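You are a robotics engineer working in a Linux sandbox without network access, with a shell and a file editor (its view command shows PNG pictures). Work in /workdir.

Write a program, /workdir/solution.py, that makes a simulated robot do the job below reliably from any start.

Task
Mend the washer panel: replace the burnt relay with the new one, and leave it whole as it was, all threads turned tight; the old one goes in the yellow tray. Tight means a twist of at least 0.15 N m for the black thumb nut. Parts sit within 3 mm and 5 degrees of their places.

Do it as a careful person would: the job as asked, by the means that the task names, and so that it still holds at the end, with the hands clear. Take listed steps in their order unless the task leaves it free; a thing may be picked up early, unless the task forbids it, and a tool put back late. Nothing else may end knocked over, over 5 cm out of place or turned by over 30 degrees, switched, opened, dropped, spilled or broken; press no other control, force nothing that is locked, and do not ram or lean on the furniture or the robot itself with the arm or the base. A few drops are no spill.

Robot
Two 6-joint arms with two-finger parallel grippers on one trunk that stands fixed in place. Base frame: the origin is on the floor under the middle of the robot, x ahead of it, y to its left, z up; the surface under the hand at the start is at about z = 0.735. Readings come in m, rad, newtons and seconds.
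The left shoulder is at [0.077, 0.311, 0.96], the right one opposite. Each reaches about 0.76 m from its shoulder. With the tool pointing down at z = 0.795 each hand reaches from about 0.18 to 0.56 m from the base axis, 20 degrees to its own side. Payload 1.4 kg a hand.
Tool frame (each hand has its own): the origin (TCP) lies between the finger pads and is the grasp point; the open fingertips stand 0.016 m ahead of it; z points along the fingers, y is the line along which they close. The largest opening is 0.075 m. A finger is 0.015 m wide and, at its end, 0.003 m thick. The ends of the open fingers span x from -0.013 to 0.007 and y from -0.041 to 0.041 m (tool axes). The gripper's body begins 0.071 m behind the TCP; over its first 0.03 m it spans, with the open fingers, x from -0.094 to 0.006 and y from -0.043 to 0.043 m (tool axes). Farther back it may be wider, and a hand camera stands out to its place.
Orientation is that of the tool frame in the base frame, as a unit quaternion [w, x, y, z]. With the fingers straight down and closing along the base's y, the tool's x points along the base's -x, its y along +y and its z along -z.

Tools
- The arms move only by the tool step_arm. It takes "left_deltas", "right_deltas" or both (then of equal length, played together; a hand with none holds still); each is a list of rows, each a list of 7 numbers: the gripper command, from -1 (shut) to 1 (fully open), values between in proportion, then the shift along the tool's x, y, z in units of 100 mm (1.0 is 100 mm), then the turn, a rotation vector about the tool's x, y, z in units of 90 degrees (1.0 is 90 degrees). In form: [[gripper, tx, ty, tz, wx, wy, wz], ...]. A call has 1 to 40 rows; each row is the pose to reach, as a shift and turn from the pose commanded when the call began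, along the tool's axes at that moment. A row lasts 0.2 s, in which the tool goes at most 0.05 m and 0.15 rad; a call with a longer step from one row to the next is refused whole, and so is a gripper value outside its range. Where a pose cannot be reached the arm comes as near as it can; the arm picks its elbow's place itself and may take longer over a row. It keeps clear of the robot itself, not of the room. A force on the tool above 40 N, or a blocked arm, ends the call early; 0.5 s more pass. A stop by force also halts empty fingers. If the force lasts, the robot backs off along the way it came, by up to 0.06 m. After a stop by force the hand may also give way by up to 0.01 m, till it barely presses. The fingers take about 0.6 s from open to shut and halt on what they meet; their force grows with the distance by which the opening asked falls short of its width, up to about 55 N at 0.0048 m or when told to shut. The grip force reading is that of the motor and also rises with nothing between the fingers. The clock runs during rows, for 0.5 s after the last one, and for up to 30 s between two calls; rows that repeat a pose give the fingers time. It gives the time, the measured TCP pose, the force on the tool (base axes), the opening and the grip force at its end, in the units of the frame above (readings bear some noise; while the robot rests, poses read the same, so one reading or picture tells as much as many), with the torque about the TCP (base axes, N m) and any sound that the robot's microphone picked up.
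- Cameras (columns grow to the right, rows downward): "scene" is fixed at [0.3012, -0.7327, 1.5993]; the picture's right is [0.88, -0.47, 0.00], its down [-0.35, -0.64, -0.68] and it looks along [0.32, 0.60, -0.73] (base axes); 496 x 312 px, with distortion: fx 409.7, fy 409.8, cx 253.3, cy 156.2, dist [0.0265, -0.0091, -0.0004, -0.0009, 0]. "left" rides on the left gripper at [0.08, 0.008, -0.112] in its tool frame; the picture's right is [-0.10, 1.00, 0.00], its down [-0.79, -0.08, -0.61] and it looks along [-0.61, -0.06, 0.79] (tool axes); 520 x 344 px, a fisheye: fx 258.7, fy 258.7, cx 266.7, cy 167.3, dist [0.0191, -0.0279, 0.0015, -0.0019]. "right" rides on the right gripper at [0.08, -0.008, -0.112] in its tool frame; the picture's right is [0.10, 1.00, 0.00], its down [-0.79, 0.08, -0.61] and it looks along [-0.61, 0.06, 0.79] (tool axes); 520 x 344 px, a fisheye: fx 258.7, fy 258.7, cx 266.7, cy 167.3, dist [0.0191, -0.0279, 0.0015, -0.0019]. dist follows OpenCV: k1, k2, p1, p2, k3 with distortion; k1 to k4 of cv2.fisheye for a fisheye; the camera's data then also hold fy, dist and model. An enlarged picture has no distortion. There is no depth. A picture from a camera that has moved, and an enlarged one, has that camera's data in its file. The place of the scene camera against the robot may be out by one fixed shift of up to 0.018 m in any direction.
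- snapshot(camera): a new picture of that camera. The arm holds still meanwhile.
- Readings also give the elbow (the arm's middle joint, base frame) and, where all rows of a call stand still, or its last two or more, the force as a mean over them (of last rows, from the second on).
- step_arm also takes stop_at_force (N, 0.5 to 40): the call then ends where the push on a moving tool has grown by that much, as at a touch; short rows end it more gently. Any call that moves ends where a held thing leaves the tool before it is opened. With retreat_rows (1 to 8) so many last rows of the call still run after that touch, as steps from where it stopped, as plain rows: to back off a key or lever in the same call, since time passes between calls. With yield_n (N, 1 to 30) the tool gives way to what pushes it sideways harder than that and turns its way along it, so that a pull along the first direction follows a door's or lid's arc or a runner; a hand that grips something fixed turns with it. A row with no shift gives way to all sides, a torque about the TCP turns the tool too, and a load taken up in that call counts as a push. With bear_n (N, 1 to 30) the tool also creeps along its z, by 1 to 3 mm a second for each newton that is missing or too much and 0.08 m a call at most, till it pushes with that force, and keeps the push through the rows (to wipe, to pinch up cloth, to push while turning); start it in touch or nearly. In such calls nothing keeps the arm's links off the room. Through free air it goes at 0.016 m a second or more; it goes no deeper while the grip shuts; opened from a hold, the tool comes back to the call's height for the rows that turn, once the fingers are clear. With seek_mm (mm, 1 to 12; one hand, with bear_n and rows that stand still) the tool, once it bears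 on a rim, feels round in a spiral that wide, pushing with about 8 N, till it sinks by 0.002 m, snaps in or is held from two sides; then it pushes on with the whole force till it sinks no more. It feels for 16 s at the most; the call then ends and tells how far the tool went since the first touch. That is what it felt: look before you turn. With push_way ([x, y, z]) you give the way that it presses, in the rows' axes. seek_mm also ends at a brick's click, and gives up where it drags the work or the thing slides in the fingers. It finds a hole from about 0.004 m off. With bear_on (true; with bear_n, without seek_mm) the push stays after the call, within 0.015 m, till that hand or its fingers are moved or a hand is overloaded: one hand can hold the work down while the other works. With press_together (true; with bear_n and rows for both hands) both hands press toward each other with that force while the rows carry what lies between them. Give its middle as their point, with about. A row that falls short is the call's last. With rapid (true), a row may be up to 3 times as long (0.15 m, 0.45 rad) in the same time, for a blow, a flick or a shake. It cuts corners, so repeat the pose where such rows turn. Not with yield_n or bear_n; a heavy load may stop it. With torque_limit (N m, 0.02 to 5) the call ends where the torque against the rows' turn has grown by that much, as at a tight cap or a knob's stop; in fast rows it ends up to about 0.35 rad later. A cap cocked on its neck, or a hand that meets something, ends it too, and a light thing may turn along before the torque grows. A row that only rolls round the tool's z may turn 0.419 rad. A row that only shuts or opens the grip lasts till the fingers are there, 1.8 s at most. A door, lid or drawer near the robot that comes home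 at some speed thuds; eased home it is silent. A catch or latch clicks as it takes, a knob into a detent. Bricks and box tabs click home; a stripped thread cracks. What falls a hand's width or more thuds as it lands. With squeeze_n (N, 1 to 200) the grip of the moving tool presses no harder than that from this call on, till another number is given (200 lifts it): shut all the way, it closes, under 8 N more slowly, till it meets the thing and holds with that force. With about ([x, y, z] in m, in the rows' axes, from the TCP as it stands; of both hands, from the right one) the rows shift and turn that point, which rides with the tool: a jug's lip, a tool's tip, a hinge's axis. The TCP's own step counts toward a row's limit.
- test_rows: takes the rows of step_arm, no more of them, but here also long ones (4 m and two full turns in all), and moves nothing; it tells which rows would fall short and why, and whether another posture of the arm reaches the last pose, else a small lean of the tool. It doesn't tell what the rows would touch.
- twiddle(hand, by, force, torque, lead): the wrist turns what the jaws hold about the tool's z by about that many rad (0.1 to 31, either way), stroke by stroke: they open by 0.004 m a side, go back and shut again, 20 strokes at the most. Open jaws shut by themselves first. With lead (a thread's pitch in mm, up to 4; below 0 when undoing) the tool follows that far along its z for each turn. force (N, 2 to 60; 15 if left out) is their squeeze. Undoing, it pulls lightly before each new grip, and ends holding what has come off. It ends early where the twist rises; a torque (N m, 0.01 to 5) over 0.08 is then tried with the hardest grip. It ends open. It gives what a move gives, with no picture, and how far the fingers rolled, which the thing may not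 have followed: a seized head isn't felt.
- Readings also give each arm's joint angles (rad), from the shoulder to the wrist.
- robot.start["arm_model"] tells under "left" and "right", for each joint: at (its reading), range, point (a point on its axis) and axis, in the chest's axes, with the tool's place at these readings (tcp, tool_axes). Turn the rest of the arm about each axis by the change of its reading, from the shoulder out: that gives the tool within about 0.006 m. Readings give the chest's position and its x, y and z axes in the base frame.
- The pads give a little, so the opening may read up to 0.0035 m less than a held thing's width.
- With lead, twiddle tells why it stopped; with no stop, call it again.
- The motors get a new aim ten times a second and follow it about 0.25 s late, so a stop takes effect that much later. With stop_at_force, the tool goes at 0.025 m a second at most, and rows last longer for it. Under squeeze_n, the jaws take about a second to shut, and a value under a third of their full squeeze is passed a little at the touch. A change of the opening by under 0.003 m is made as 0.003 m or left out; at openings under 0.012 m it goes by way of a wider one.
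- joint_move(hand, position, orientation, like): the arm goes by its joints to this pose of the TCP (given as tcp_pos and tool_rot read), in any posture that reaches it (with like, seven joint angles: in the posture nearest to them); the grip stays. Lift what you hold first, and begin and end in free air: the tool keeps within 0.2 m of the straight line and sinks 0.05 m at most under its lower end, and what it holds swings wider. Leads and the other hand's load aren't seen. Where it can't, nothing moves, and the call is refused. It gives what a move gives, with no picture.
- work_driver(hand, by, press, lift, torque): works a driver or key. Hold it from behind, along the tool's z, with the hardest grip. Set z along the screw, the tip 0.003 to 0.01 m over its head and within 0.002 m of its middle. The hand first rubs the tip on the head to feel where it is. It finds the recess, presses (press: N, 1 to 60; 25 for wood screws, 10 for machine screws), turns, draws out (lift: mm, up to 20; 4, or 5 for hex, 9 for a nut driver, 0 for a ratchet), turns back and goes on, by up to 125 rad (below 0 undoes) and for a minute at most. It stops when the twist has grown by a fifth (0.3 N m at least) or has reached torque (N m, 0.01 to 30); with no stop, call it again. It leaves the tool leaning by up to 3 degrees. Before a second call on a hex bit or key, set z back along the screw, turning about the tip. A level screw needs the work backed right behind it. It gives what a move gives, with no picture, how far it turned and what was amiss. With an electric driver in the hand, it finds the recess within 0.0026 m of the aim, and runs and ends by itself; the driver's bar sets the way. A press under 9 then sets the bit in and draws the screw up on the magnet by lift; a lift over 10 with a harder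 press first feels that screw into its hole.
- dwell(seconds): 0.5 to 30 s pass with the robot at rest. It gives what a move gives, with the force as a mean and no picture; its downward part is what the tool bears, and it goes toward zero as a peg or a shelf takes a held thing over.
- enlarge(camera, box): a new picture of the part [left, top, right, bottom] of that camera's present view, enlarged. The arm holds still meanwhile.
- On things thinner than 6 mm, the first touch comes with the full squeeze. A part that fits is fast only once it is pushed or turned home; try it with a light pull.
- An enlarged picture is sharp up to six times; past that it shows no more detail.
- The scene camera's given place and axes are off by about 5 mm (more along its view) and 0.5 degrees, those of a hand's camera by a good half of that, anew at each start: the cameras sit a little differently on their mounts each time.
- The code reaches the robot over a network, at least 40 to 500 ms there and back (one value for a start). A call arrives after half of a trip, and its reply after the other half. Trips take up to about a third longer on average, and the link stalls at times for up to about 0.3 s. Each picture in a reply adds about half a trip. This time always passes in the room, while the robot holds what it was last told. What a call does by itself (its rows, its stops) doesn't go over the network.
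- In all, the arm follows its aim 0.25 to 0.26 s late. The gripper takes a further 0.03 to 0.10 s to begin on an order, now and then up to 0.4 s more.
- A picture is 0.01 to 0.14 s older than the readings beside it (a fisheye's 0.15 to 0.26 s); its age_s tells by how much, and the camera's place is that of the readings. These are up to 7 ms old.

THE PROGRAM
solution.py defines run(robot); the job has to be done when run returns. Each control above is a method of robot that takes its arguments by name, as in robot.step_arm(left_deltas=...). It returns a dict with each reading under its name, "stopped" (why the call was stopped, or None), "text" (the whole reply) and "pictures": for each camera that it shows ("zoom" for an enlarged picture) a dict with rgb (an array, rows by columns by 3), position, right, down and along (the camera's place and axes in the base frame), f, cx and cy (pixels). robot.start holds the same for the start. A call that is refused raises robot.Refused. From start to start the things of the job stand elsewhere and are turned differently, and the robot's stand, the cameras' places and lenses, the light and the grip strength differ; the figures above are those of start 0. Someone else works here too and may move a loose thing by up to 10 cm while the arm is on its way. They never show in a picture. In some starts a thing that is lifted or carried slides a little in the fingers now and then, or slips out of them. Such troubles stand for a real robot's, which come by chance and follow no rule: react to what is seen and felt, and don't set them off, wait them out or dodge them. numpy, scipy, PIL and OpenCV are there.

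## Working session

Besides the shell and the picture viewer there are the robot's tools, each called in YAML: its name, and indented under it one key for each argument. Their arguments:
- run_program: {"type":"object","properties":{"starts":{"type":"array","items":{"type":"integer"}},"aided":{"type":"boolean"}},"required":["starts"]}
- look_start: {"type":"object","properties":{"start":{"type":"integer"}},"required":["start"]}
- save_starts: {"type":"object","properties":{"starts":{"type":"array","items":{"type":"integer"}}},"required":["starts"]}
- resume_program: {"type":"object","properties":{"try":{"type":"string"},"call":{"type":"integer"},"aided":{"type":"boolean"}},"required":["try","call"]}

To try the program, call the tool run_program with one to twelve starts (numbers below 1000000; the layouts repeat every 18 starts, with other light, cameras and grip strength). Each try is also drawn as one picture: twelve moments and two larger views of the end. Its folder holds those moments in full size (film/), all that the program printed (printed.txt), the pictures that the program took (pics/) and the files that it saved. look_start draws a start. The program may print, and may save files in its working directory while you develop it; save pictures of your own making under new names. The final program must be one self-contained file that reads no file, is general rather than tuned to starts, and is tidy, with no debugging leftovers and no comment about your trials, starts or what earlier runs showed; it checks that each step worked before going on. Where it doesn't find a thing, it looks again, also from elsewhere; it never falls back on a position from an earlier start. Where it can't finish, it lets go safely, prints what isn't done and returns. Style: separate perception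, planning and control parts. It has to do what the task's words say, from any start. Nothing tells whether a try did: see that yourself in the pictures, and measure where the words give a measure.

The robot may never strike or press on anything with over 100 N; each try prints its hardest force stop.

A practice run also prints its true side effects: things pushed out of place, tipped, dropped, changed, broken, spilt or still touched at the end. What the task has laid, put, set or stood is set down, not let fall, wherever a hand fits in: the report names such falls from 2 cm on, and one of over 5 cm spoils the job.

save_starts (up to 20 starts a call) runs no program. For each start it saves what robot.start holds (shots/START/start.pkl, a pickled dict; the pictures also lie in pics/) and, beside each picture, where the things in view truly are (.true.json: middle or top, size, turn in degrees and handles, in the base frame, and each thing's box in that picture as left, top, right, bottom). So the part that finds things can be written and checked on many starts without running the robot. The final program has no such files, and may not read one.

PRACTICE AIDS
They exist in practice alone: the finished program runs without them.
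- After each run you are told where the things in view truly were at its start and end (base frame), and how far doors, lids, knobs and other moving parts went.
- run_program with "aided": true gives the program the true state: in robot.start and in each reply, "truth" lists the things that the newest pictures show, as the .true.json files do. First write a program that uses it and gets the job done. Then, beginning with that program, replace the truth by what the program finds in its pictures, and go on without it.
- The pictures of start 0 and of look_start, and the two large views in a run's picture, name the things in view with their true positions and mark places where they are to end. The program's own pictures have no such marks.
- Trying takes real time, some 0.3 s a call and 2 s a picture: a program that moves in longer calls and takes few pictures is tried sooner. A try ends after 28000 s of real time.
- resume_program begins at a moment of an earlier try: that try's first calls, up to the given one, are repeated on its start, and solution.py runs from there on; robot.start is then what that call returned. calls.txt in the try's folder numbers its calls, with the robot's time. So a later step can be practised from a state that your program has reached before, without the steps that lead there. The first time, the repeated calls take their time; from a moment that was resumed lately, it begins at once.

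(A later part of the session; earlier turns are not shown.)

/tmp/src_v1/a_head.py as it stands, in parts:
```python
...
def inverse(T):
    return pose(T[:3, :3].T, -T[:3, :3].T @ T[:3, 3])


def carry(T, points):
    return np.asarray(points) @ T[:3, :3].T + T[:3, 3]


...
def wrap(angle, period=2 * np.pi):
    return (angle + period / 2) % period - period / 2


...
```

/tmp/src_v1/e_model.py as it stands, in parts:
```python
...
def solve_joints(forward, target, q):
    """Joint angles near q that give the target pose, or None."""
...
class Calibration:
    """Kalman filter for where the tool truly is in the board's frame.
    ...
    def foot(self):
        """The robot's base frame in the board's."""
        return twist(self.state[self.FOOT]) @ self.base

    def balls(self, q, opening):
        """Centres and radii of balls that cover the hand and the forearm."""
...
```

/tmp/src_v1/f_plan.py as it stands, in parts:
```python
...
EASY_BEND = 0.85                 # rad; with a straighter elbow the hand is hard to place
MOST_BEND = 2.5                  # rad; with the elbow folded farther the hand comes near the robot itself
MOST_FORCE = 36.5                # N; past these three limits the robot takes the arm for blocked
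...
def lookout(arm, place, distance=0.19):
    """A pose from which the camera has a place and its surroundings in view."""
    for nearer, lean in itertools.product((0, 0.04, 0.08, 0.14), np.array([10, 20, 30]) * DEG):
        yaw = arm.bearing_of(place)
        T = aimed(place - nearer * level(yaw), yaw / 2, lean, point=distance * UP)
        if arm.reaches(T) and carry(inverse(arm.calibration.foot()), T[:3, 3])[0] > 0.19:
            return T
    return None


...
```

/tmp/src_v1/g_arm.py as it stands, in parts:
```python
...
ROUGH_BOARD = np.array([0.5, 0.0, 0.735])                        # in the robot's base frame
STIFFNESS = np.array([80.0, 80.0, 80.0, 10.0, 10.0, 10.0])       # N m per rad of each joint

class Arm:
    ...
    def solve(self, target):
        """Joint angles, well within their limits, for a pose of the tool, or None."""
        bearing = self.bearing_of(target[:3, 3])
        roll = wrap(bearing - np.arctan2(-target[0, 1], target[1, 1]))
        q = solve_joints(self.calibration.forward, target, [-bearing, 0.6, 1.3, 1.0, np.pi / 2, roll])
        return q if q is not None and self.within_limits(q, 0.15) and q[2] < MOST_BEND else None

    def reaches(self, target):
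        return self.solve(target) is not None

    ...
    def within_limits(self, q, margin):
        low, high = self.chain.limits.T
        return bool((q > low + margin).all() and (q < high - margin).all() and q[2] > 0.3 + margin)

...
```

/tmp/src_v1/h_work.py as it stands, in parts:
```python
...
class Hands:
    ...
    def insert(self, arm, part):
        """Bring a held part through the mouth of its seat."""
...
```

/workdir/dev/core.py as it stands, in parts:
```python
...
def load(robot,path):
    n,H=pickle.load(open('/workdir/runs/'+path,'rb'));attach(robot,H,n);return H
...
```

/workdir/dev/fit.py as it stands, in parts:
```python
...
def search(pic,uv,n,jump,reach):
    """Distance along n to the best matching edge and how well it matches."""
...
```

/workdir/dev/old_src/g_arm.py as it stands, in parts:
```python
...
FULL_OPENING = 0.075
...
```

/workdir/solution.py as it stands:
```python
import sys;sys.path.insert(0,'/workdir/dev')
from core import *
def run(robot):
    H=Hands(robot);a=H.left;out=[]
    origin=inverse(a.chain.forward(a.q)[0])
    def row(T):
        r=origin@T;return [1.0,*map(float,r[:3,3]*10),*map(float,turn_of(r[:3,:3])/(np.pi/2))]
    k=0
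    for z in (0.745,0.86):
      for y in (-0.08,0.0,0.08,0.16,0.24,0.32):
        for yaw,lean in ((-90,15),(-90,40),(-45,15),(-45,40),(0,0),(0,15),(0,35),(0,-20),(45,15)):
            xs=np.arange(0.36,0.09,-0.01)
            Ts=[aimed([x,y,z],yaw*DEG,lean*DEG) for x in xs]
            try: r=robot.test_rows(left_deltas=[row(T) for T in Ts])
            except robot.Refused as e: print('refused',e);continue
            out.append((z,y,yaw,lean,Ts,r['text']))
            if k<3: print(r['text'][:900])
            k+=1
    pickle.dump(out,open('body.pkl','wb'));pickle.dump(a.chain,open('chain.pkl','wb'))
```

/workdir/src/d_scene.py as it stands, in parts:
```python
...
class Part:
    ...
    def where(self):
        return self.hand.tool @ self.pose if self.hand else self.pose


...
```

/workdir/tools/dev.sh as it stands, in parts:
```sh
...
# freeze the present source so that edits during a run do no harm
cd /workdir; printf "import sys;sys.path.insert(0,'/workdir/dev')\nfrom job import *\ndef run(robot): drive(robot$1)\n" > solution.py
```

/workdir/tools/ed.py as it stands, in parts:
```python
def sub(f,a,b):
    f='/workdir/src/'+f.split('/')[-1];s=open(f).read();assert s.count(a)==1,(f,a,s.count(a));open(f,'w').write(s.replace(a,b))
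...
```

```bash
cd /workdir; cat > /tmp/b.py <<'E'
import sys;sys.path.insert(0,'/workdir/dev')
from core import *
import re
D=pickle.load(open('runs/043_start212/body.pkl','rb'));ch=pickle.load(open('runs/043_start212/chain.pkl','rb'))
cal=Calibration(ch,np.eye(4),ch.rest);cal.state[:]=0
print(ch.points.round(3),ch.limits.round(2))
for z,y,yaw,lean,Ts,t in D:
    m=re.search(r'\(row (\d+): (.*?); short by ([\d.]+) m and ([\d.]+)',t)
    if not m: print(z,y,yaw,lean,'free');continue
    if 'other arm' in m[2]: continue
    k=int(m[1])-1;T=Ts[k]
    b=np.arctan2(T[1,3]-.311,T[0,3]-.077);q=solve_joints(ch.forward,T,[-b,.6,1.3,1,np.pi/2,wrap(b-np.arctan2(-T[0,1],T[1,1]))])
    s=''
    if q is not None:
        c,r=cal.balls(q,0.075);d=np.hypot(c[:,0],c[:,1])-r;i=d.argmin();j=(c[:,0]-r).argmin()
        s=f'q2={q[2]:.2f} rad {d[i]:.3f} ball {i} {c[i].round(3)} minx {c[j,0]-r[j]:.3f} ball {j} {c[j].round(2)}'
    print(z,y,yaw,lean,f'x={0.36-k*0.01:.2f}',m[2][:38].replace('the arm would meet ',''),m[3],s)
E
python /tmp/b.py
```

```text
[[0.06  0.3   0.919]
 [0.08  0.297 0.96 ]
 [0.162 0.286 1.21 ]
 [0.412 0.25  1.203]
 [0.452 0.245 1.129]
 [0.413 0.251 1.093]] [[-2.58  3.02]
 [-1.54  2.06]
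 [ 0.03  3.05]
 [-1.54  1.54]
 [ 0.03  3.11]
 [-2.06  2.06]]
0.745 -0.08 -90 40 x=0.22 the robot's body 0.009 q2=2.27 rad 0.148 ball 36 [0.181 0.033 0.972] minx 0.124 ball 40 [0.16 0.11 1.1 ]
0.745 -0.08 0 -20 x=0.36 joint 4 at its end (1 is at the should 0.06 
0.745 0.0 -90 15 x=0.22 the robot's body 0.009 q2=2.13 rad 0.156 ball 14 [0.171 0.011 0.817] minx 0.127 ball 40 [0.16 0.11 1.12]
0.745 0.0 -90 40 x=0.22 the robot's body 0.009 q2=2.55 rad 0.157 ball 16 [0.171 0.019 0.823] minx 0.122 ball 40 [0.16 0.17 1.11]
0.745 0.0 -45 15 x=0.25 the robot's body 0.009 q2=2.07 rad 0.165 ball 31 [0.171 0.079 0.851] minx 0.145 ball 40 [0.18 0.11 1.11]
0.745 0.0 -45 40 x=0.27 the robot's body 0.013 q2=2.51 rad 0.155 ball 36 [0.169 0.088 0.97 ] minx 0.116 ball 40 [0.15 0.15 1.11]
0.745 0.0 0 0 x=0.16 the robot's body 0.012 q2=2.07 rad 0.056 ball 31 [0.08  0.    0.876] minx 0.056 ball 31 [0.08 0.   0.88]
0.745 0.0 0 15 x=0.29 the robot's body 0.01 q2=1.91 rad 0.155 ball 31 [0.179 0.    0.851] minx 0.155 ball 31 [0.18 0.   0.85]
0.745 0.0 0 35 x=0.32 the robot's body 0.009 q2=2.09 rad 0.155 ball 31 [0.179 0.    0.806] minx 0.148 ball 40 [0.18 0.11 1.1 ]
0.745 0.0 0 -20 x=0.15 the robot's body 0.004 q2=1.88 rad 0.096 ball 31 [0.12  0.    0.895] minx 0.096 ball 31 [0.12 0.   0.9 ]
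0.745 0.08 -90 15 x=0.22 the robot's body 0.009 q2=2.43 rad 0.160 ball 18 [0.172 0.037 0.831] minx 0.122 ball 40 [0.16 0.17 1.13]
0.745 0.08 -90 40 x=0.22 the robot's body 0.009 q2=2.77 rad 0.171 ball 20 [0.174 0.059 0.86 ] minx 0.118 ball 40 [0.15 0.22 1.12]
0.745 0.08 -45 15 x=0.25 the robot's body 0.01 q2=2.37 rad 0.199 ball 14 [0.208 0.053 0.817] minx 0.139 ball 40 [0.18 0.17 1.13]
0.745 0.08 -45 40 x=0.27 the robot's body 0.013 q2=2.78 rad 0.193 ball 36 [0.164 0.16  0.97 ] minx 0.113 ball 40 [0.15 0.21 1.11]
0.745 0.08 0 0 x=0.16 the robot's body 0.012 q2=2.39 rad 0.089 ball 31 [0.08  0.08  0.876] minx 0.056 ball 31 [0.08 0.08 0.88]
0.745 0.08 0 15 x=0.29 the robot's body 0.01 q2=2.21 rad 0.172 ball 31 [0.179 0.08  0.851] minx 0.155 ball 31 [0.18 0.08 0.85]
0.745 0.08 0 35 x=0.32 the robot's body 0.009 q2=2.41 rad 0.172 ball 31 [0.179 0.08  0.806] minx 0.143 ball 40 [0.18 0.16 1.12]
0.745 0.08 0 -20 x=0.15 the robot's body 0.004 q2=2.19 rad 0.120 ball 31 [0.12  0.08  0.895] minx 0.096 ball 31 [0.12 0.08 0.9 ]
0.745 0.08 45 15 x=0.26 the robot's body 0.013 q2=2.22 rad 0.157 ball 31 [0.181 0.001 0.851] minx 0.156 ball 40 [0.19 0.15 1.12]
0.745 0.16 -90 15 x=0.22 the robot's body 0.009 q2=2.66 rad 0.184 ball 20 [0.174 0.092 0.84 ] minx 0.114 ball 40 [0.15 0.22 1.13]
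0.745 0.16 -90 40 x=0.22 the robot's body 0.009 q2=2.87 rad 0.210 ball 20 [0.174 0.139 0.86 ] minx 0.115 ball 40 [0.15 0.27 1.13]
0.745 0.16 -45 15 x=0.25 the robot's body 0.01 q2=2.60 rad 0.231 ball 14 [0.208 0.133 0.817] minx 0.130 ball 40 [0.17 0.22 1.13]
0.745 0.16 -45 40 x=0.27 the robot's body 0.013 q2=2.97 rad 0.239 ball 36 [0.161 0.223 0.971] minx 0.108 ball 40 [0.14 0.25 1.12]
0.745 0.16 0 0 x=0.16 the robot's body 0.011 q2=2.65 rad 0.155 ball 31 [0.08  0.16  0.876] minx 0.056 ball 31 [0.08 0.16 0.88]
0.745 0.16 0 15 x=0.29 the robot's body 0.01 q2=2.45 rad 0.216 ball 31 [0.179 0.16  0.851] minx 0.155 ball 31 [0.18 0.16 0.85]
0.745 0.16 0 35 x=0.32 the robot's body 0.009 q2=2.66 rad 0.216 ball 31 [0.179 0.16  0.806] minx 0.135 ball 40 [0.17 0.22 1.12]
0.745 0.16 0 -20 x=0.15 the robot's body 0.004 q2=2.41 rad 0.176 ball 31 [0.12  0.16  0.895] minx 0.096 ball 31 [0.12 0.16 0.9 ]
0.745 0.16 45 15 x=0.26 the robot's body 0.013 q2=2.48 rad 0.175 ball 31 [0.181 0.081 0.851] minx 0.148 ball 40 [0.18 0.21 1.13]
0.745 0.24 -90 15 x=0.22 the robot's body 0.009 q2=2.79 rad 0.232 ball 20 [0.174 0.172 0.84 ] minx 0.105 ball 40 [0.14 0.27 1.14]
0.745 0.24 -90 40 x=0.22 the robot's body 0.009 q2=2.78 rad 0.267 ball 20 [0.174 0.219 0.86 ] minx 0.134 ball 40 [0.17 0.32 1.13]
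0.745 0.24 -45 15 x=0.25 the robot's body 0.01 q2=2.74 rad 0.277 ball 40 [0.157 0.27  1.135] minx 0.121 ball 40 [0.16 0.27 1.14]
0.745 0.24 -45 40 x=0.27 the robot's body 0.013 q2=3.02 rad 0.292 ball 36 [0.173 0.279 0.976] minx 0.102 ball 40 [0.14 0.3  1.12]
0.745 0.24 0 0 x=0.19 the robot's body 0.011 q2=2.72 rad 0.240 ball 31 [0.11  0.24  0.876] minx 0.086 ball 31 [0.11 0.24 0.88]
0.745 0.24 0 15 x=0.29 the robot's body 0.01 q2=2.59 rad 0.275 ball 31 [0.179 0.24  0.851] minx 0.153 ball 40 [0.19 0.27 1.13]
0.745 0.24 0 35 x=0.32 the robot's body 0.009 q2=2.83 rad 0.275 ball 36 [0.206 0.233 0.981] minx 0.127 ball 40 [0.16 0.27 1.12]
0.745 0.24 0 -20 x=0.15 the robot's body 0.004 q2=2.56 rad 0.244 ball 31 [0.12  0.24  0.895] minx 0.096 ball 31 [0.12 0.24 0.9 ]
0.745 0.24 45 15 x=0.26 the robot's body 0.013 q2=2.66 rad 0.219 ball 31 [0.181 0.161 0.851] minx 0.136 ball 40 [0.17 0.26 1.13]
0.745 0.32 -90 15 x=0.22 the robot's body 0.009 q2=2.79 rad 0.294 ball 20 [0.174 0.252 0.84 ] minx 0.111 ball 40 [0.15 0.31 1.14]
0.745 0.32 -90 40 x=0.30 joint 6 at its end (1 is at the should 0.01 q2=2.30 rad 0.379 ball 20 [0.254 0.299 0.86 ] minx 0.208 ball 40 [0.24 0.38 1.11]
0.745 0.32 -45 15 x=0.25 the robot's body 0.01 q2=2.74 rad 0.314 ball 40 [0.158 0.312 1.136] minx 0.122 ball 40 [0.16 0.31 1.14]
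0.745 0.32 -45 40 x=0.27 the robot's body 0.011 q2=2.86 rad 0.340 ball 40 [0.147 0.346 1.126] minx 0.111 ball 40 [0.15 0.35 1.13]
0.745 0.32 0 0 x=0.20 the robot's body 0.006 q2=2.71 rad 0.318 ball 31 [0.12  0.32  0.876] minx 0.096 ball 31 [0.12 0.32 0.88]
0.745 0.32 0 15 x=0.29 the robot's body 0.01 q2=2.62 rad 0.327 ball 40 [0.187 0.311 1.133] minx 0.151 ball 40 [0.19 0.31 1.13]
0.745 0.32 0 35 x=0.32 the robot's body 0.009 q2=2.87 rad 0.314 ball 40 [0.161 0.311 1.124] minx 0.125 ball 40 [0.16 0.31 1.12]
0.745 0.32 0 -20 x=0.15 the robot's body 0.004 q2=2.59 rad 0.311 ball 14 [0.182 0.271 0.81 ] minx 0.096 ball 31 [0.12 0.32 0.9 ]
0.745 0.32 45 15 x=0.26 the robot's body 0.013 q2=2.72 rad 0.278 ball 31 [0.181 0.241 0.851] minx 0.129 ball 40 [0.16 0.31 1.14]
0.86 -0.08 0 -20 x=0.36 joint 4 at its end (1 is at the should 0.123 
0.86 0.0 -90 40 x=0.20 the robot's body 0.006 q2=2.44 rad 0.137 ball 18 [ 0.152 -0.003  0.956] minx 0.071 ball 40 [0.11 0.23 1.17]
0.86 0.0 -45 40 x=0.19 the robot's body 0.008 q2=2.47 rad 0.102 ball 36 [0.099 0.095 1.088] minx 0.046 ball 40 [0.08 0.22 1.17]
0.86 0.0 0 -20 x=0.36 joint 4 at its end (1 is at the should 0.052 
0.86 0.08 -90 15 x=0.20 the robot's body 0.004 q2=2.27 rad 0.141 ball 18 [0.152 0.037 0.946] minx 0.080 ball 40 [0.12 0.21 1.18]
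0.86 0.08 -90 40 x=0.20 the robot's body 0.006 q2=2.63 rad 0.152 ball 20 [0.154 0.059 0.975] minx 0.041 ball 40 [0.08 0.28 1.16]
0.86 0.08 -45 15 x=0.19 the robot's body 0.007 q2=2.30 rad 0.141 ball 14 [0.148 0.053 0.932] minx 0.072 ball 40 [0.11 0.22 1.18]
0.86 0.08 -45 40 x=0.19 the robot's body 0.008 q2=2.72 rad 0.131 ball 14 [0.127 0.074 0.92 ] minx 0.022 ball 40 [0.06 0.31 1.15]
0.86 0.08 0 0 free
0.86 0.08 0 15 x=0.16 the robot's body 0.011 q2=2.30 rad 0.070 ball 31 [0.049 0.08  0.966] minx 0.025 ball 31 [0.05 0.08 0.97]
0.86 0.08 0 35 x=0.16 the robot's body 0.011 q2=2.39 rad 0.058 ball 31 [0.019 0.08  0.921] minx -0.005 ball 31 [0.02 0.08 0.92]
0.86 0.08 0 -20 x=0.15 the robot's body 0.01 q2=2.06 rad 0.120 ball 31 [0.12 0.08 1.01] minx 0.096 ball 31 [0.12 0.08 1.01]
0.86 0.08 45 15 x=0.19 the robot's body 0.007 q2=2.19 rad 0.087 ball 31 [0.111 0.001 0.966] minx 0.085 ball 40 [0.12 0.19 1.18]
0.86 0.16 -90 15 x=0.20 the robot's body 0.004 q2=2.47 rad 0.167 ball 20 [0.155 0.092 0.955] minx 0.053 ball 40 [0.09 0.27 1.18]
0.86 0.16 -90 40 x=0.20 the robot's body 0.005 q2=2.69 rad 0.195 ball 20 [0.154 0.139 0.975] minx 0.013 ball 40 [0.05 0.3  1.15]
0.86 0.16 -45 15 x=0.20 the robot's body 0.004 q2=2.50 rad 0.191 ball 14 [0.158 0.133 0.932] minx 0.048 ball 40 [0.08 0.28 1.17]
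0.86 0.16 -45 40 x=0.22 the robot's body 0.006 q2=2.84 rad 0.204 ball 14 [0.157 0.154 0.92 ] minx -0.026 ball 40 [0.01 0.34 1.13]
0.86 0.16 0 0 free
0.86 0.16 0 15 x=0.16 the robot's body 0.01 q2=2.54 rad 0.143 ball 31 [0.049 0.16  0.966] minx 0.025 ball 31 [0.05 0.16 0.97]
0.86 0.16 0 35 x=0.16 the robot's body 0.011 q2=2.65 rad 0.108 ball 35 [0.106 0.098 1.044] minx -0.005 ball 31 [0.02 0.16 0.92]
0.86 0.16 0 -20 x=0.15 the robot's body 0.01 q2=2.27 rad 0.176 ball 31 [0.12 0.16 1.01] minx 0.096 ball 31 [0.12 0.16 1.01]
0.86 0.16 45 15 x=0.19 the robot's body 0.006 q2=2.43 rad 0.114 ball 31 [0.111 0.081 0.966] minx 0.059 ball 40 [0.09 0.26 1.18]
0.86 0.24 -90 15 x=0.20 the robot's body 0.004 q2=2.58 rad 0.218 ball 20 [0.154 0.172 0.955] minx 0.023 ball 40 [0.06 0.3  1.17]
0.86 0.24 -90 40 x=0.20 the robot's body 0.005 q2=2.62 rad 0.255 ball 20 [0.154 0.219 0.975] minx 0.038 ball 40 [0.07 0.3  1.16]
0.86 0.24 -45 15 x=0.20 the robot's body 0.006 q2=2.61 rad 0.247 ball 16 [0.177 0.194 0.939] minx 0.010 ball 40 [0.05 0.31 1.16]
0.86 0.24 -45 40 x=0.20 the robot's body 0.005 q2=2.86 rad 0.249 ball 18 [0.168 0.204 0.956] minx -0.085 ball 40 [-0.05  0.3   1.09]
0.86 0.24 0 0 x=0.19 the robot's body 0.008 q2=2.47 rad 0.240 ball 31 [0.11  0.24  0.991] minx 0.066 ball 40 [0.1  0.29 1.18]
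0.86 0.24 0 15 x=0.24 the robot's body 0.004 q2=2.52 rad 0.248 ball 31 [0.129 0.24  0.966] minx 0.048 ball 40 [0.08 0.29 1.17]
0.86 0.24 0 35 x=0.26 the robot's body 0.006 q2=2.75 rad 0.244 ball 36 [0.147 0.238 1.097] minx -0.012 ball 40 [0.02 0.32 1.14]
0.86 0.24 0 -20 x=0.15 the robot's body 0.01 q2=2.40 rad 0.244 ball 31 [0.12 0.24 1.01] minx 0.096 ball 31 [0.12 0.24 1.01]
0.86 0.24 45 15 x=0.19 the robot's body 0.007 q2=2.59 rad 0.172 ball 31 [0.111 0.161 0.966] minx 0.015 ball 40 [0.05 0.3  1.16]
0.86 0.32 -90 15 x=0.20 the robot's body 0.004 q2=2.57 rad 0.270 ball 40 [0.061 0.3   1.167] minx 0.025 ball 40 [0.06 0.3  1.17]
0.86 0.32 -90 40 x=0.30 joint 6 at its end (1 is at the should 0.01 q2=2.15 rad 0.376 ball 40 [0.2   0.36  1.171] minx 0.164 ball 40 [0.2  0.36 1.17]
0.86 0.32 -45 15 x=0.19 the robot's body 0.006 q2=2.64 rad 0.260 ball 40 [0.031 0.295 1.156] minx -0.005 ball 40 [0.03 0.29 1.16]
0.86 0.32 -45 40 x=0.19 the robot's body 0.008 q2=2.72 rad 0.240 ball 40 [0.036 0.274 1.146] minx 0.000 ball 40 [0.04 0.27 1.15]
0.86 0.32 0 0 x=0.21 the robot's body 0.009 q2=2.44 rad 0.291 ball 40 [0.116 0.306 1.177] minx 0.080 ball 40 [0.12 0.31 1.18]
0.86 0.32 0 15 x=0.25 the robot's body 0.007 q2=2.52 rad 0.279 ball 40 [0.086 0.303 1.173] minx 0.050 ball 40 [0.09 0.3  1.17]
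0.86 0.32 0 35 x=0.27 the robot's body 0.01 q2=2.76 rad 0.258 ball 40 [0.017 0.294 1.14 ] minx -0.019 ball 40 [0.02 0.29 1.14]
0.86 0.32 0 -20 x=0.16 the robot's body 0.01 q2=2.39 rad 0.314 ball 40 [0.163 0.31  1.169] minx 0.106 ball 31 [0.13 0.32 1.01]
0.86 0.32 45 15 x=0.19 the robot's body 0.01 q2=2.65 rad 0.242 ball 31 [0.111 0.241 0.966] minx -0.011 ball 40 [0.02 0.3  1.15]
```

```bash
cd /workdir; cat /tmp/p2.py; ls shots | tr '\n' ' '; cat > /tmp/e2.py <<'E'
import sys;sys.path.insert(0,'/workdir/tools')
from ed import *
sub('g_arm.py','''        return q if q is not None and self.within_limits(q, 0.15) and q[2] < MOST_BEND else None
''','''        return q if q is not None and self.within_limits(q, 0.15) and self.clear_of_robot(q) else None

    def clear_of_robot(self, q):
        centres, radii = self.calibration.balls(q, FULL_OPENING)
        x, _, z = carry(inverse(self.calibration.foot()), centres).T - radii
        return q[2] < MOST_BEND and (x > np.where(z < FRAME_TOP, FRAME_FRONT, TRUNK_FRONT)).all()
''')
sub('g_arm.py','''STIFFNESS = np''','''FRAME_TOP, FRAME_FRONT, TRUNK_FRONT = 0.86, 0.17, 0.11           # how far the robot's own body reaches, with a margin
STIFFNESS = np''')
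sub('f_plan.py','MOST_BEND = 2.5 ','MOST_BEND = 2.7 ')
sub('f_plan.py',"if arm.reaches(T) and carry(inverse(arm.calibration.foot()), T[:3, 3])[0] > 0.19:","if arm.reaches(T):")
E
python /tmp/e2.py
```

```text
import sys;sys.path.insert(0,'/workdir/dev')
from core import *
import json
class R:
    def __init__(s,st): s.start=st;s.Refused=Exception
class Stop(Exception): pass
for k in (11,17):
    st=pickle.load(open(f'shots/{k}/start.pkl','rb'))
    things=json.load(open(glob.glob(f'shots/{k}/pics/*scene.true.json')[0]))
    things=things if isinstance(things,list) else things['things']
    b=([t for t in things if t['name']=='panel kit board']+[dict(centre=[.48,-.015],yaw=-90)])[0];r=[t for t in things if t['name']=='new relay'][0]
    B=upright([*b['centre'][:2],0.735],(b['yaw']+90)*DEG)
    job=Job(R(st));sc=job.scene;H=job.hands;p=sc.new_relay
    for a in (job.left,job.right): a.calibration.base=inverse(B)
    place=carry(inverse(B),r['centre'])*[1,1,0];place[2]=sc.floor(place,p)
    def take(arms,part,goals,yaws=None,holds=None,leans=LEANS):
        for a in arms:
            g=plan_grip(a,part,goals(),yaws(a),BOARD+sc.solids([part]),leans)
            if g:
                H.g=g;out.append(f'take {a.side[0]} lean {np.arcsin(g.tool[0,2]*-g.tool[0,0]/abs(g.tool[0,0]))/DEG:.0f} q{(a.solve(part.pose@g.tool)/DEG).round()}');return a
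    def set_down(a,part,goals):
        ob=BOARD+sc.solids([part])
        for G in goals:
            t=G@H.g.tool
            if a.reaches(t) and a.reaches(shifted(t,HEAD_ROOM)) and hand_clear(t,ob):
                out.append(f'down {mm(G[:3,3])} yaw {yaw_of(G)/DEG:.0f} tilt {tilt_of(G)/DEG:.0f} q{(a.solve(t)/DEG).round()} cam z {mm(carry(t,JUTTING_BALLS[:,:3])[:,2]-JUTTING_BALLS[:,3])}')
                part.pose=upright(G[:3,3]*[1,1,0],yaw_of(G))
                if tilt_of(G)>1: part.lay(STANDING)
                return
        out.append('NO DOWN');raise Trouble
    H.take=take;H.set_down=set_down;H.find=lambda *a:None
    print(k,mm(place),(job.left.chain.limits/DEG).round().tolist())
    for yaw in (163,108,-72,-17,45,-120):
        p.lay(RELAY_RESTS[1]);p.pose=upright(place,yaw*DEG);out=[];t0=time.time()
        try: job.stand_up(p)
        except Trouble as t: out.append('TROUBLE')
        print('  yaw',yaw,f'{time.time()-t0:.1f}s');[print('       ',o) for o in out]
0 1 10 11 12 13 14 15 16 17 2 3 4 5 6 7 8 9 
```

```bash
cd /workdir; ls; wc -l src/*; cat tools/build.sh tools/dev.sh tools/ed.py
```

```text
__pycache__
dev
pics
runs
shots
solution.py
src
start0
tools
   106 src/a_head.py
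   138 src/b_shapes.py
   291 src/c_edges.py
   315 src/d_scene.py
   126 src/e_model.py
   171 src/f_plan.py
   261 src/g_arm.py
   426 src/h_work.py
   237 src/i_job.py
  2071 total
#!/bin/bash
cd /workdir
python3 - <<'P'
import glob
open('solution.py','w').write('\n\n\n'.join(open(f).read().strip('\n') for f in sorted(glob.glob('src/[a-z]_*.py')))+'\n')
P
python3 -m py_compile solution.py && wc solution.py
#!/bin/bash
# freeze the present source so that edits during a run do no harm
cd /workdir; printf "import sys;sys.path.insert(0,'/workdir/dev')\nfrom job import *\ndef run(robot): drive(robot$1)\n" > solution.py
def sub(f,a,b):
    f='/workdir/src/'+f.split('/')[-1];s=open(f).read();assert s.count(a)==1,(f,a,s.count(a));open(f,'w').write(s.replace(a,b))
def between(f,a,b,new):
    f='/workdir/src/'+f.split('/')[-1];s=open(f).read();assert s.count(a)==1,(f,a,s.count(a));i=s.index(a);j=s.index(b,i+1) if b else len(s);open(f,'w').write(s[:i]+new+s[j:])
```

```bash
cd /workdir; cat src/a_head.py src/i_job.py
```

```text
"""Mend the washer panel: take it apart, swap the relay and put it together again.

Places are in the kit board's frame: the origin lies on the bench under the middle of the
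panel, x points away from the robot, y to its left and z up. The hand cameras give each
hand's true pose in that frame by matching the edges of a shape model of the kit.
"""
import copy
import itertools

import cv2
import numpy as np
from scipy.ndimage import gaussian_filter1d, maximum_filter
from scipy.signal import fftconvolve
from scipy.spatial import ConvexHull
from scipy.spatial.transform import Rotation

MM = 0.001
DEG = np.pi / 180
UP = np.array([0.0, 0.0, 1.0])


class Trouble(Exception):
    """A step did not work."""


# ======================================================================================
# Geometry
# ======================================================================================

def rotation(vector):
    return Rotation.from_rotvec(vector).as_matrix()


def turn_of(matrix):
    return Rotation.from_matrix(matrix).as_rotvec()


def pose(matrix=None, place=None):
    T = np.eye(4)
    if matrix is not None:
        T[:3, :3] = matrix
    if place is not None:
        T[:3, 3] = place
    return T


def inverse(T):
    return pose(T[:3, :3].T, -T[:3, :3].T @ T[:3, 3])


def carry(T, points):
    return np.asarray(points) @ T[:3, :3].T + T[:3, 3]


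def twist(x):
    return pose(rotation(x[3:]), x[:3])


def upright(place, yaw=0.0):
    return pose(rotation(UP * yaw), place)


def shifted(T, by):
    return pose(T[:3, :3], T[:3, 3] + by)


def at_height(T, z):
    return shifted(T, UP * (z - T[2, 3]))


def nudged(T, x):
    """T moved by x[:3] and turned about its own origin by x[3:], both in the outer axes."""
    return pose(rotation(x[3:]) @ T[:3, :3], T[:3, 3] + x[:3])


def gap(target, T):
    """The nudge that takes T to the target."""
    return np.r_[target[:3, 3] - T[:3, 3], turn_of(target[:3, :3] @ T[:3, :3].T)]


def swivelled(T, centre, angle):
    """T turned about the upright line through a point."""
    return upright(centre, angle) @ pose(None, -np.array(centre)) @ T


def level(angle):
    return np.array([np.cos(angle), np.sin(angle), 0.0])


def yaw_of(T):
    return np.arctan2(T[1, 0] - T[0, 1], T[0, 0] + T[1, 1])


def wrap(angle, period=2 * np.pi):
    return (angle + period / 2) % period - period / 2


def skew(v):
    return np.array([[0, -v[2], v[1]], [v[2], 0, -v[0]], [-v[1], v[0], 0]])


def squared(matrix):
    u, _, vt = np.linalg.svd(matrix)
    return u @ vt


# ======================================================================================
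# The job
# ======================================================================================

TURNS, THREAD = 6, 6 * MM          # of a nut, from tight to free
PARKING = {'knob': (-0.125, -0.06), 'right nut': (-0.125, -0.15), 'left nut': (-0.125, 0.15), 'fascia': (-0.205, 0),
           'hood': (-0.125, 0.085), 'burnt relay': (-0.125, 0.01), 'new relay': (-0.125, 0.21)}
HOLDS = {'knob': [(6, 16, 45), (6, 28, 45)],              # where the second hand holds the panel down, in mm
         'burnt relay': [(8, -3, 38.7)], 'new relay': [(8, -3, 38.7)]}
ATTEMPTS = 4


class Job:
    def __init__(self, robot):
        self.robot, self.hands = robot, Hands(robot)
        self.scene, self.left, self.right = self.hands.scene, self.hands.left, self.hands.right

    def steps(self):
        scene = self.scene
        return [('find the panel and the parts', self.survey),
                ('stand the new relay on its pins', self.stand_up, scene.new_relay),
                ('pull the knob off', self.remove, scene.knob),
                ('undo the right nut', self.undo, scene.right_nut),
                ('undo the left nut', self.undo, scene.left_nut),
                ('lift the fascia off', self.remove, scene.fascia),
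                ('lift the hood off', self.remove, scene.hood),
                ('pull the burnt relay out', self.remove, scene.old_relay),
                ('put the burnt relay in the tray', self.scrap, scene.old_relay),
                ('plug the new relay in', self.fit, scene.new_relay),
                ('put the hood back', self.fit, scene.hood),
                ('put the fascia back', self.fit, scene.fascia),
                ('do the left nut up', self.fasten, scene.left_nut),
                ('do the right nut up', self.fasten, scene.right_nut),
                ('push the knob on', self.fit, scene.knob),
                ('draw the hands back', self.withdraw)]

    # ---- who takes what, and how

    def arms_for(self, part):
        """The hands that may handle a part, the one on its side of the panel first."""
        y = carry(inverse(self.left.calibration.foot()), self.scene.seat(part)[:3, 3])[1] \
            if part is self.scene.fascia else part.home[1, 3]
        return [self.left, self.right] if y > 0 else [self.right, self.left]

    def yaws_for(self, part):
        """The hand's yaws against a part with which the fingers have room at its seat."""
        def yaws(arm):
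            if part is self.scene.fascia:
                return [90 * DEG if arm is self.right else -90 * DEG]
            return [0.0] if part.period else None

        return yaws

    def parking(self, part, yaws=(0,)):
        return free_spots(part, PARKING[part.name], yaws, BOARD + self.scene.solids([part]))

    # ---- the steps

    def survey(self):
        self.hands.survey()
        self.hands.find(self.right, self.scene.tray, np.array([0, -0.255, 0]))
        self.hands.find(self.left, self.scene.new_relay, np.array([-0.03, 0.25, 0]))

    def stand_up(self, part):
        """Tip a part that lies on another face till it stands, first turning it to where a hand can do that."""
        hands, arms, yaws = self.hands, self.arms_for(part), [np.pi, 0]

        def spots():
            return self.parking(part, np.array([-90, 90, -120, 120, -60, 60]) * DEG)

        def tipped():
            return [spot @ resting(part.solids, rotation([0, -angle, 0])) for angle in TIPPING for spot in spots()[:30]]

        def handy():
            obstacles, goals, trial = BOARD + self.scene.solids([part]), tipped(), copy.copy(part)
            return [trial.pose for trial.pose in spots()[:30] if plan_grip(arms[0], trial, goals, yaws, obstacles, STEEP_LEANS)]

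        for _ in range(6):
            if part.standing:
                return
            arm, goals = hands.take(arms, part, tipped, lambda _: yaws, leans=STEEP_LEANS), tipped
            if arm is None:
                arm, goals = hands.take(arms, part, handy, lambda _: yaws), handy
            if arm is None:
                break
            hands.set_down(arm, part, goals())
            hands.find(arm, part, part.pose[:3, 3])
        raise Trouble(f'the {part.name} cannot be stood up')

    def remove(self, part):
        """Take a part off the panel and stand it on the mat."""
        hands = self.hands
        holds = [carry(self.scene.housing.pose, np.array(place) * MM) for place in HOLDS.get(part.name, ())]
        arm = hands.take(self.arms_for(part), part, lambda: self.parking(part), self.yaws_for(part), holds)
        if arm is None:
            raise Trouble(f'the {part.name} is out of reach')
        if part.fitted:
            hands.lift_out(arm, part)
        hands.set_down(arm, part, self.parking(part))

    def undo(self, nut):
        """Turn a nut till it is seen to have risen by its thread's length, and take it off."""
        hands, arm, risen = self.hands, self.arms_for(nut)[0], THREAD
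        for turns in (TURNS + 1, 4) if nut.fitted else ():
            hands.spin(arm, nut, turns, 45)
            nut.pose = shifted(self.scene.seat(nut), UP * THREAD)
            arm.rise(0.025)
            offset = hands.offset(arm, nut)
            risen = THREAD if offset is None else offset[2]
            if risen > 0.8 * THREAD:
                break
        if risen < 0.6 * THREAD:
            raise Trouble(f'the {nut.name} does not come undone')
        self.remove(nut)

    def scrap(self, relay):
        """Stand the burnt relay in the tray."""
        hands, scene, tray = self.hands, self.scene, self.scene.tray

        def goals():
            place = carry(tray.pose, UP * 3 * MM)
            return [upright(place, yaw_of(relay.where()) + turn * DEG) for turn in (0, 20, -20, 45, -45)]

        arm = hands.take([self.right, self.left], relay, goals)
        if arm is None:
            raise Trouble('the tray is out of reach')
        for _ in range(4):
            before = tray.pose[:3, 3]
            targets = [at_height(goal, 0.05) @ inverse(relay.pose) for goal in goals()]
            hands.travel(arm, next(filter(arm.reaches, targets), targets[0]))
            if not hands.sight(arm, tray):
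                hands.find(arm, tray, before)
            elif np.linalg.norm(tray.pose[:3, 3] - before) < 0.015:
                hands.set_down(arm, relay, goals())
                if hands.sight(arm, relay) and abs(carry(inverse(tray.pose), relay.pose[:3, 3])[:2]).max() < 0.03:
                    return
                break
        raise Trouble('the burnt relay is not in the tray')

    def bring(self, part):
        """Take a part from where it stands and let it down into its seat; the hand that holds it."""
        hands = self.hands
        self.stand_up(part)
        for _ in range(3):
            arm = hands.take(self.arms_for(part), part, lambda: [self.scene.seat(part)], self.yaws_for(part))
            if arm is not None:
                part.fitted = False
                hands.insert(arm, part)
                return arm

            def spots():
                return self.parking(part, np.array([0, 25, -25, 50, -50]) * DEG)

            arm = hands.take(self.arms_for(part), part, spots)
            if arm is None:
                break
            hands.set_down(arm, part, spots())
        raise Trouble(f'the {part.name} is out of reach')

    def fit(self, part):
        """Put a part in its place on the panel, and see that it sits there."""
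        hands, scene = self.hands, self.scene
        if part.fast:
            self.remove(part)
        arm = self.bring(part)
        if part.name in HOLDS:
            part.fast = hands.push_home(arm, part)
            if not part.fast:
                raise Trouble(f'the {part.name} does not snap in')
        part.fitted = True
        hands.let_go(arm, part, scene.seat(part))
        offset = hands.offset(arm, part)
        if offset is None or abs(offset[2]) > 2.5 * MM or np.linalg.norm(offset[3:5]) > 4 * DEG:
            raise Trouble(f'the {part.name} is not seen in its seat')

    def fasten(self, nut):
        """Set a nut on its stud and turn it till it is down and tight."""
        hands, arm, turns = self.hands, self.arms_for(nut)[0], TURNS + 0.3
        if not nut.fitted:
            holder = self.bring(nut)
            nut.fitted = True
            hands.let_go(holder, nut, shifted(self.scene.seat(nut), UP * THREAD))
        for _ in range(3):
            hands.spin(arm, nut, -turns, 20)
            tight = hands.tighten(arm, nut)
            nut.pose = self.scene.seat(nut)
            arm.rise(0.025)
            offset = hands.offset(arm, nut)
            if tight and offset is not None and offset[2] < 2.5 * MM:
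                return
            if not tight and offset is None:
                self.scene.lose(nut)
                break
            turns = 2 if offset is None else max(1, TURNS * offset[2] / THREAD)
        raise Trouble(f'the {nut.name} is not tight')

    def withdraw(self):
        for arm in (self.left, self.right):
            self.hands.rest(arm)

    # ---- when a step fails

    def empty_hands(self):
        self.hands.recover()
        for part in self.scene.parts:
            if part.hand:
                part.fitted = False
                self.hands.set_down(part.hand, part, self.parking(part, (0, yaw_of(part.where()))))

    def succeeds(self, action, *arguments):
        try:
            action(*arguments)
        except (Trouble, self.robot.Refused, np.linalg.LinAlgError) as trouble:
            print(f'Trouble: {trouble}')
            return False
        return True

    def attempt(self, action, *arguments):
        """Try a step a few times, each time from empty hands."""
        for _ in range(ATTEMPTS):
            if self.succeeds(action, *arguments):
                return True
            if not any(self.succeeds(self.empty_hands) for _ in range(3)):
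                break
        return False


def run(robot):
    job = Job(robot)
    steps = job.steps()
    for done, (_, *step) in enumerate(steps):
        if not job.attempt(*step):
            job.succeeds(job.hands.give_up)
            job.succeeds(job.withdraw)
            print('Not done: ' + '; '.join(name for name, *_ in steps[done:]) + '.')
            return
    print('The panel is mended.')
```

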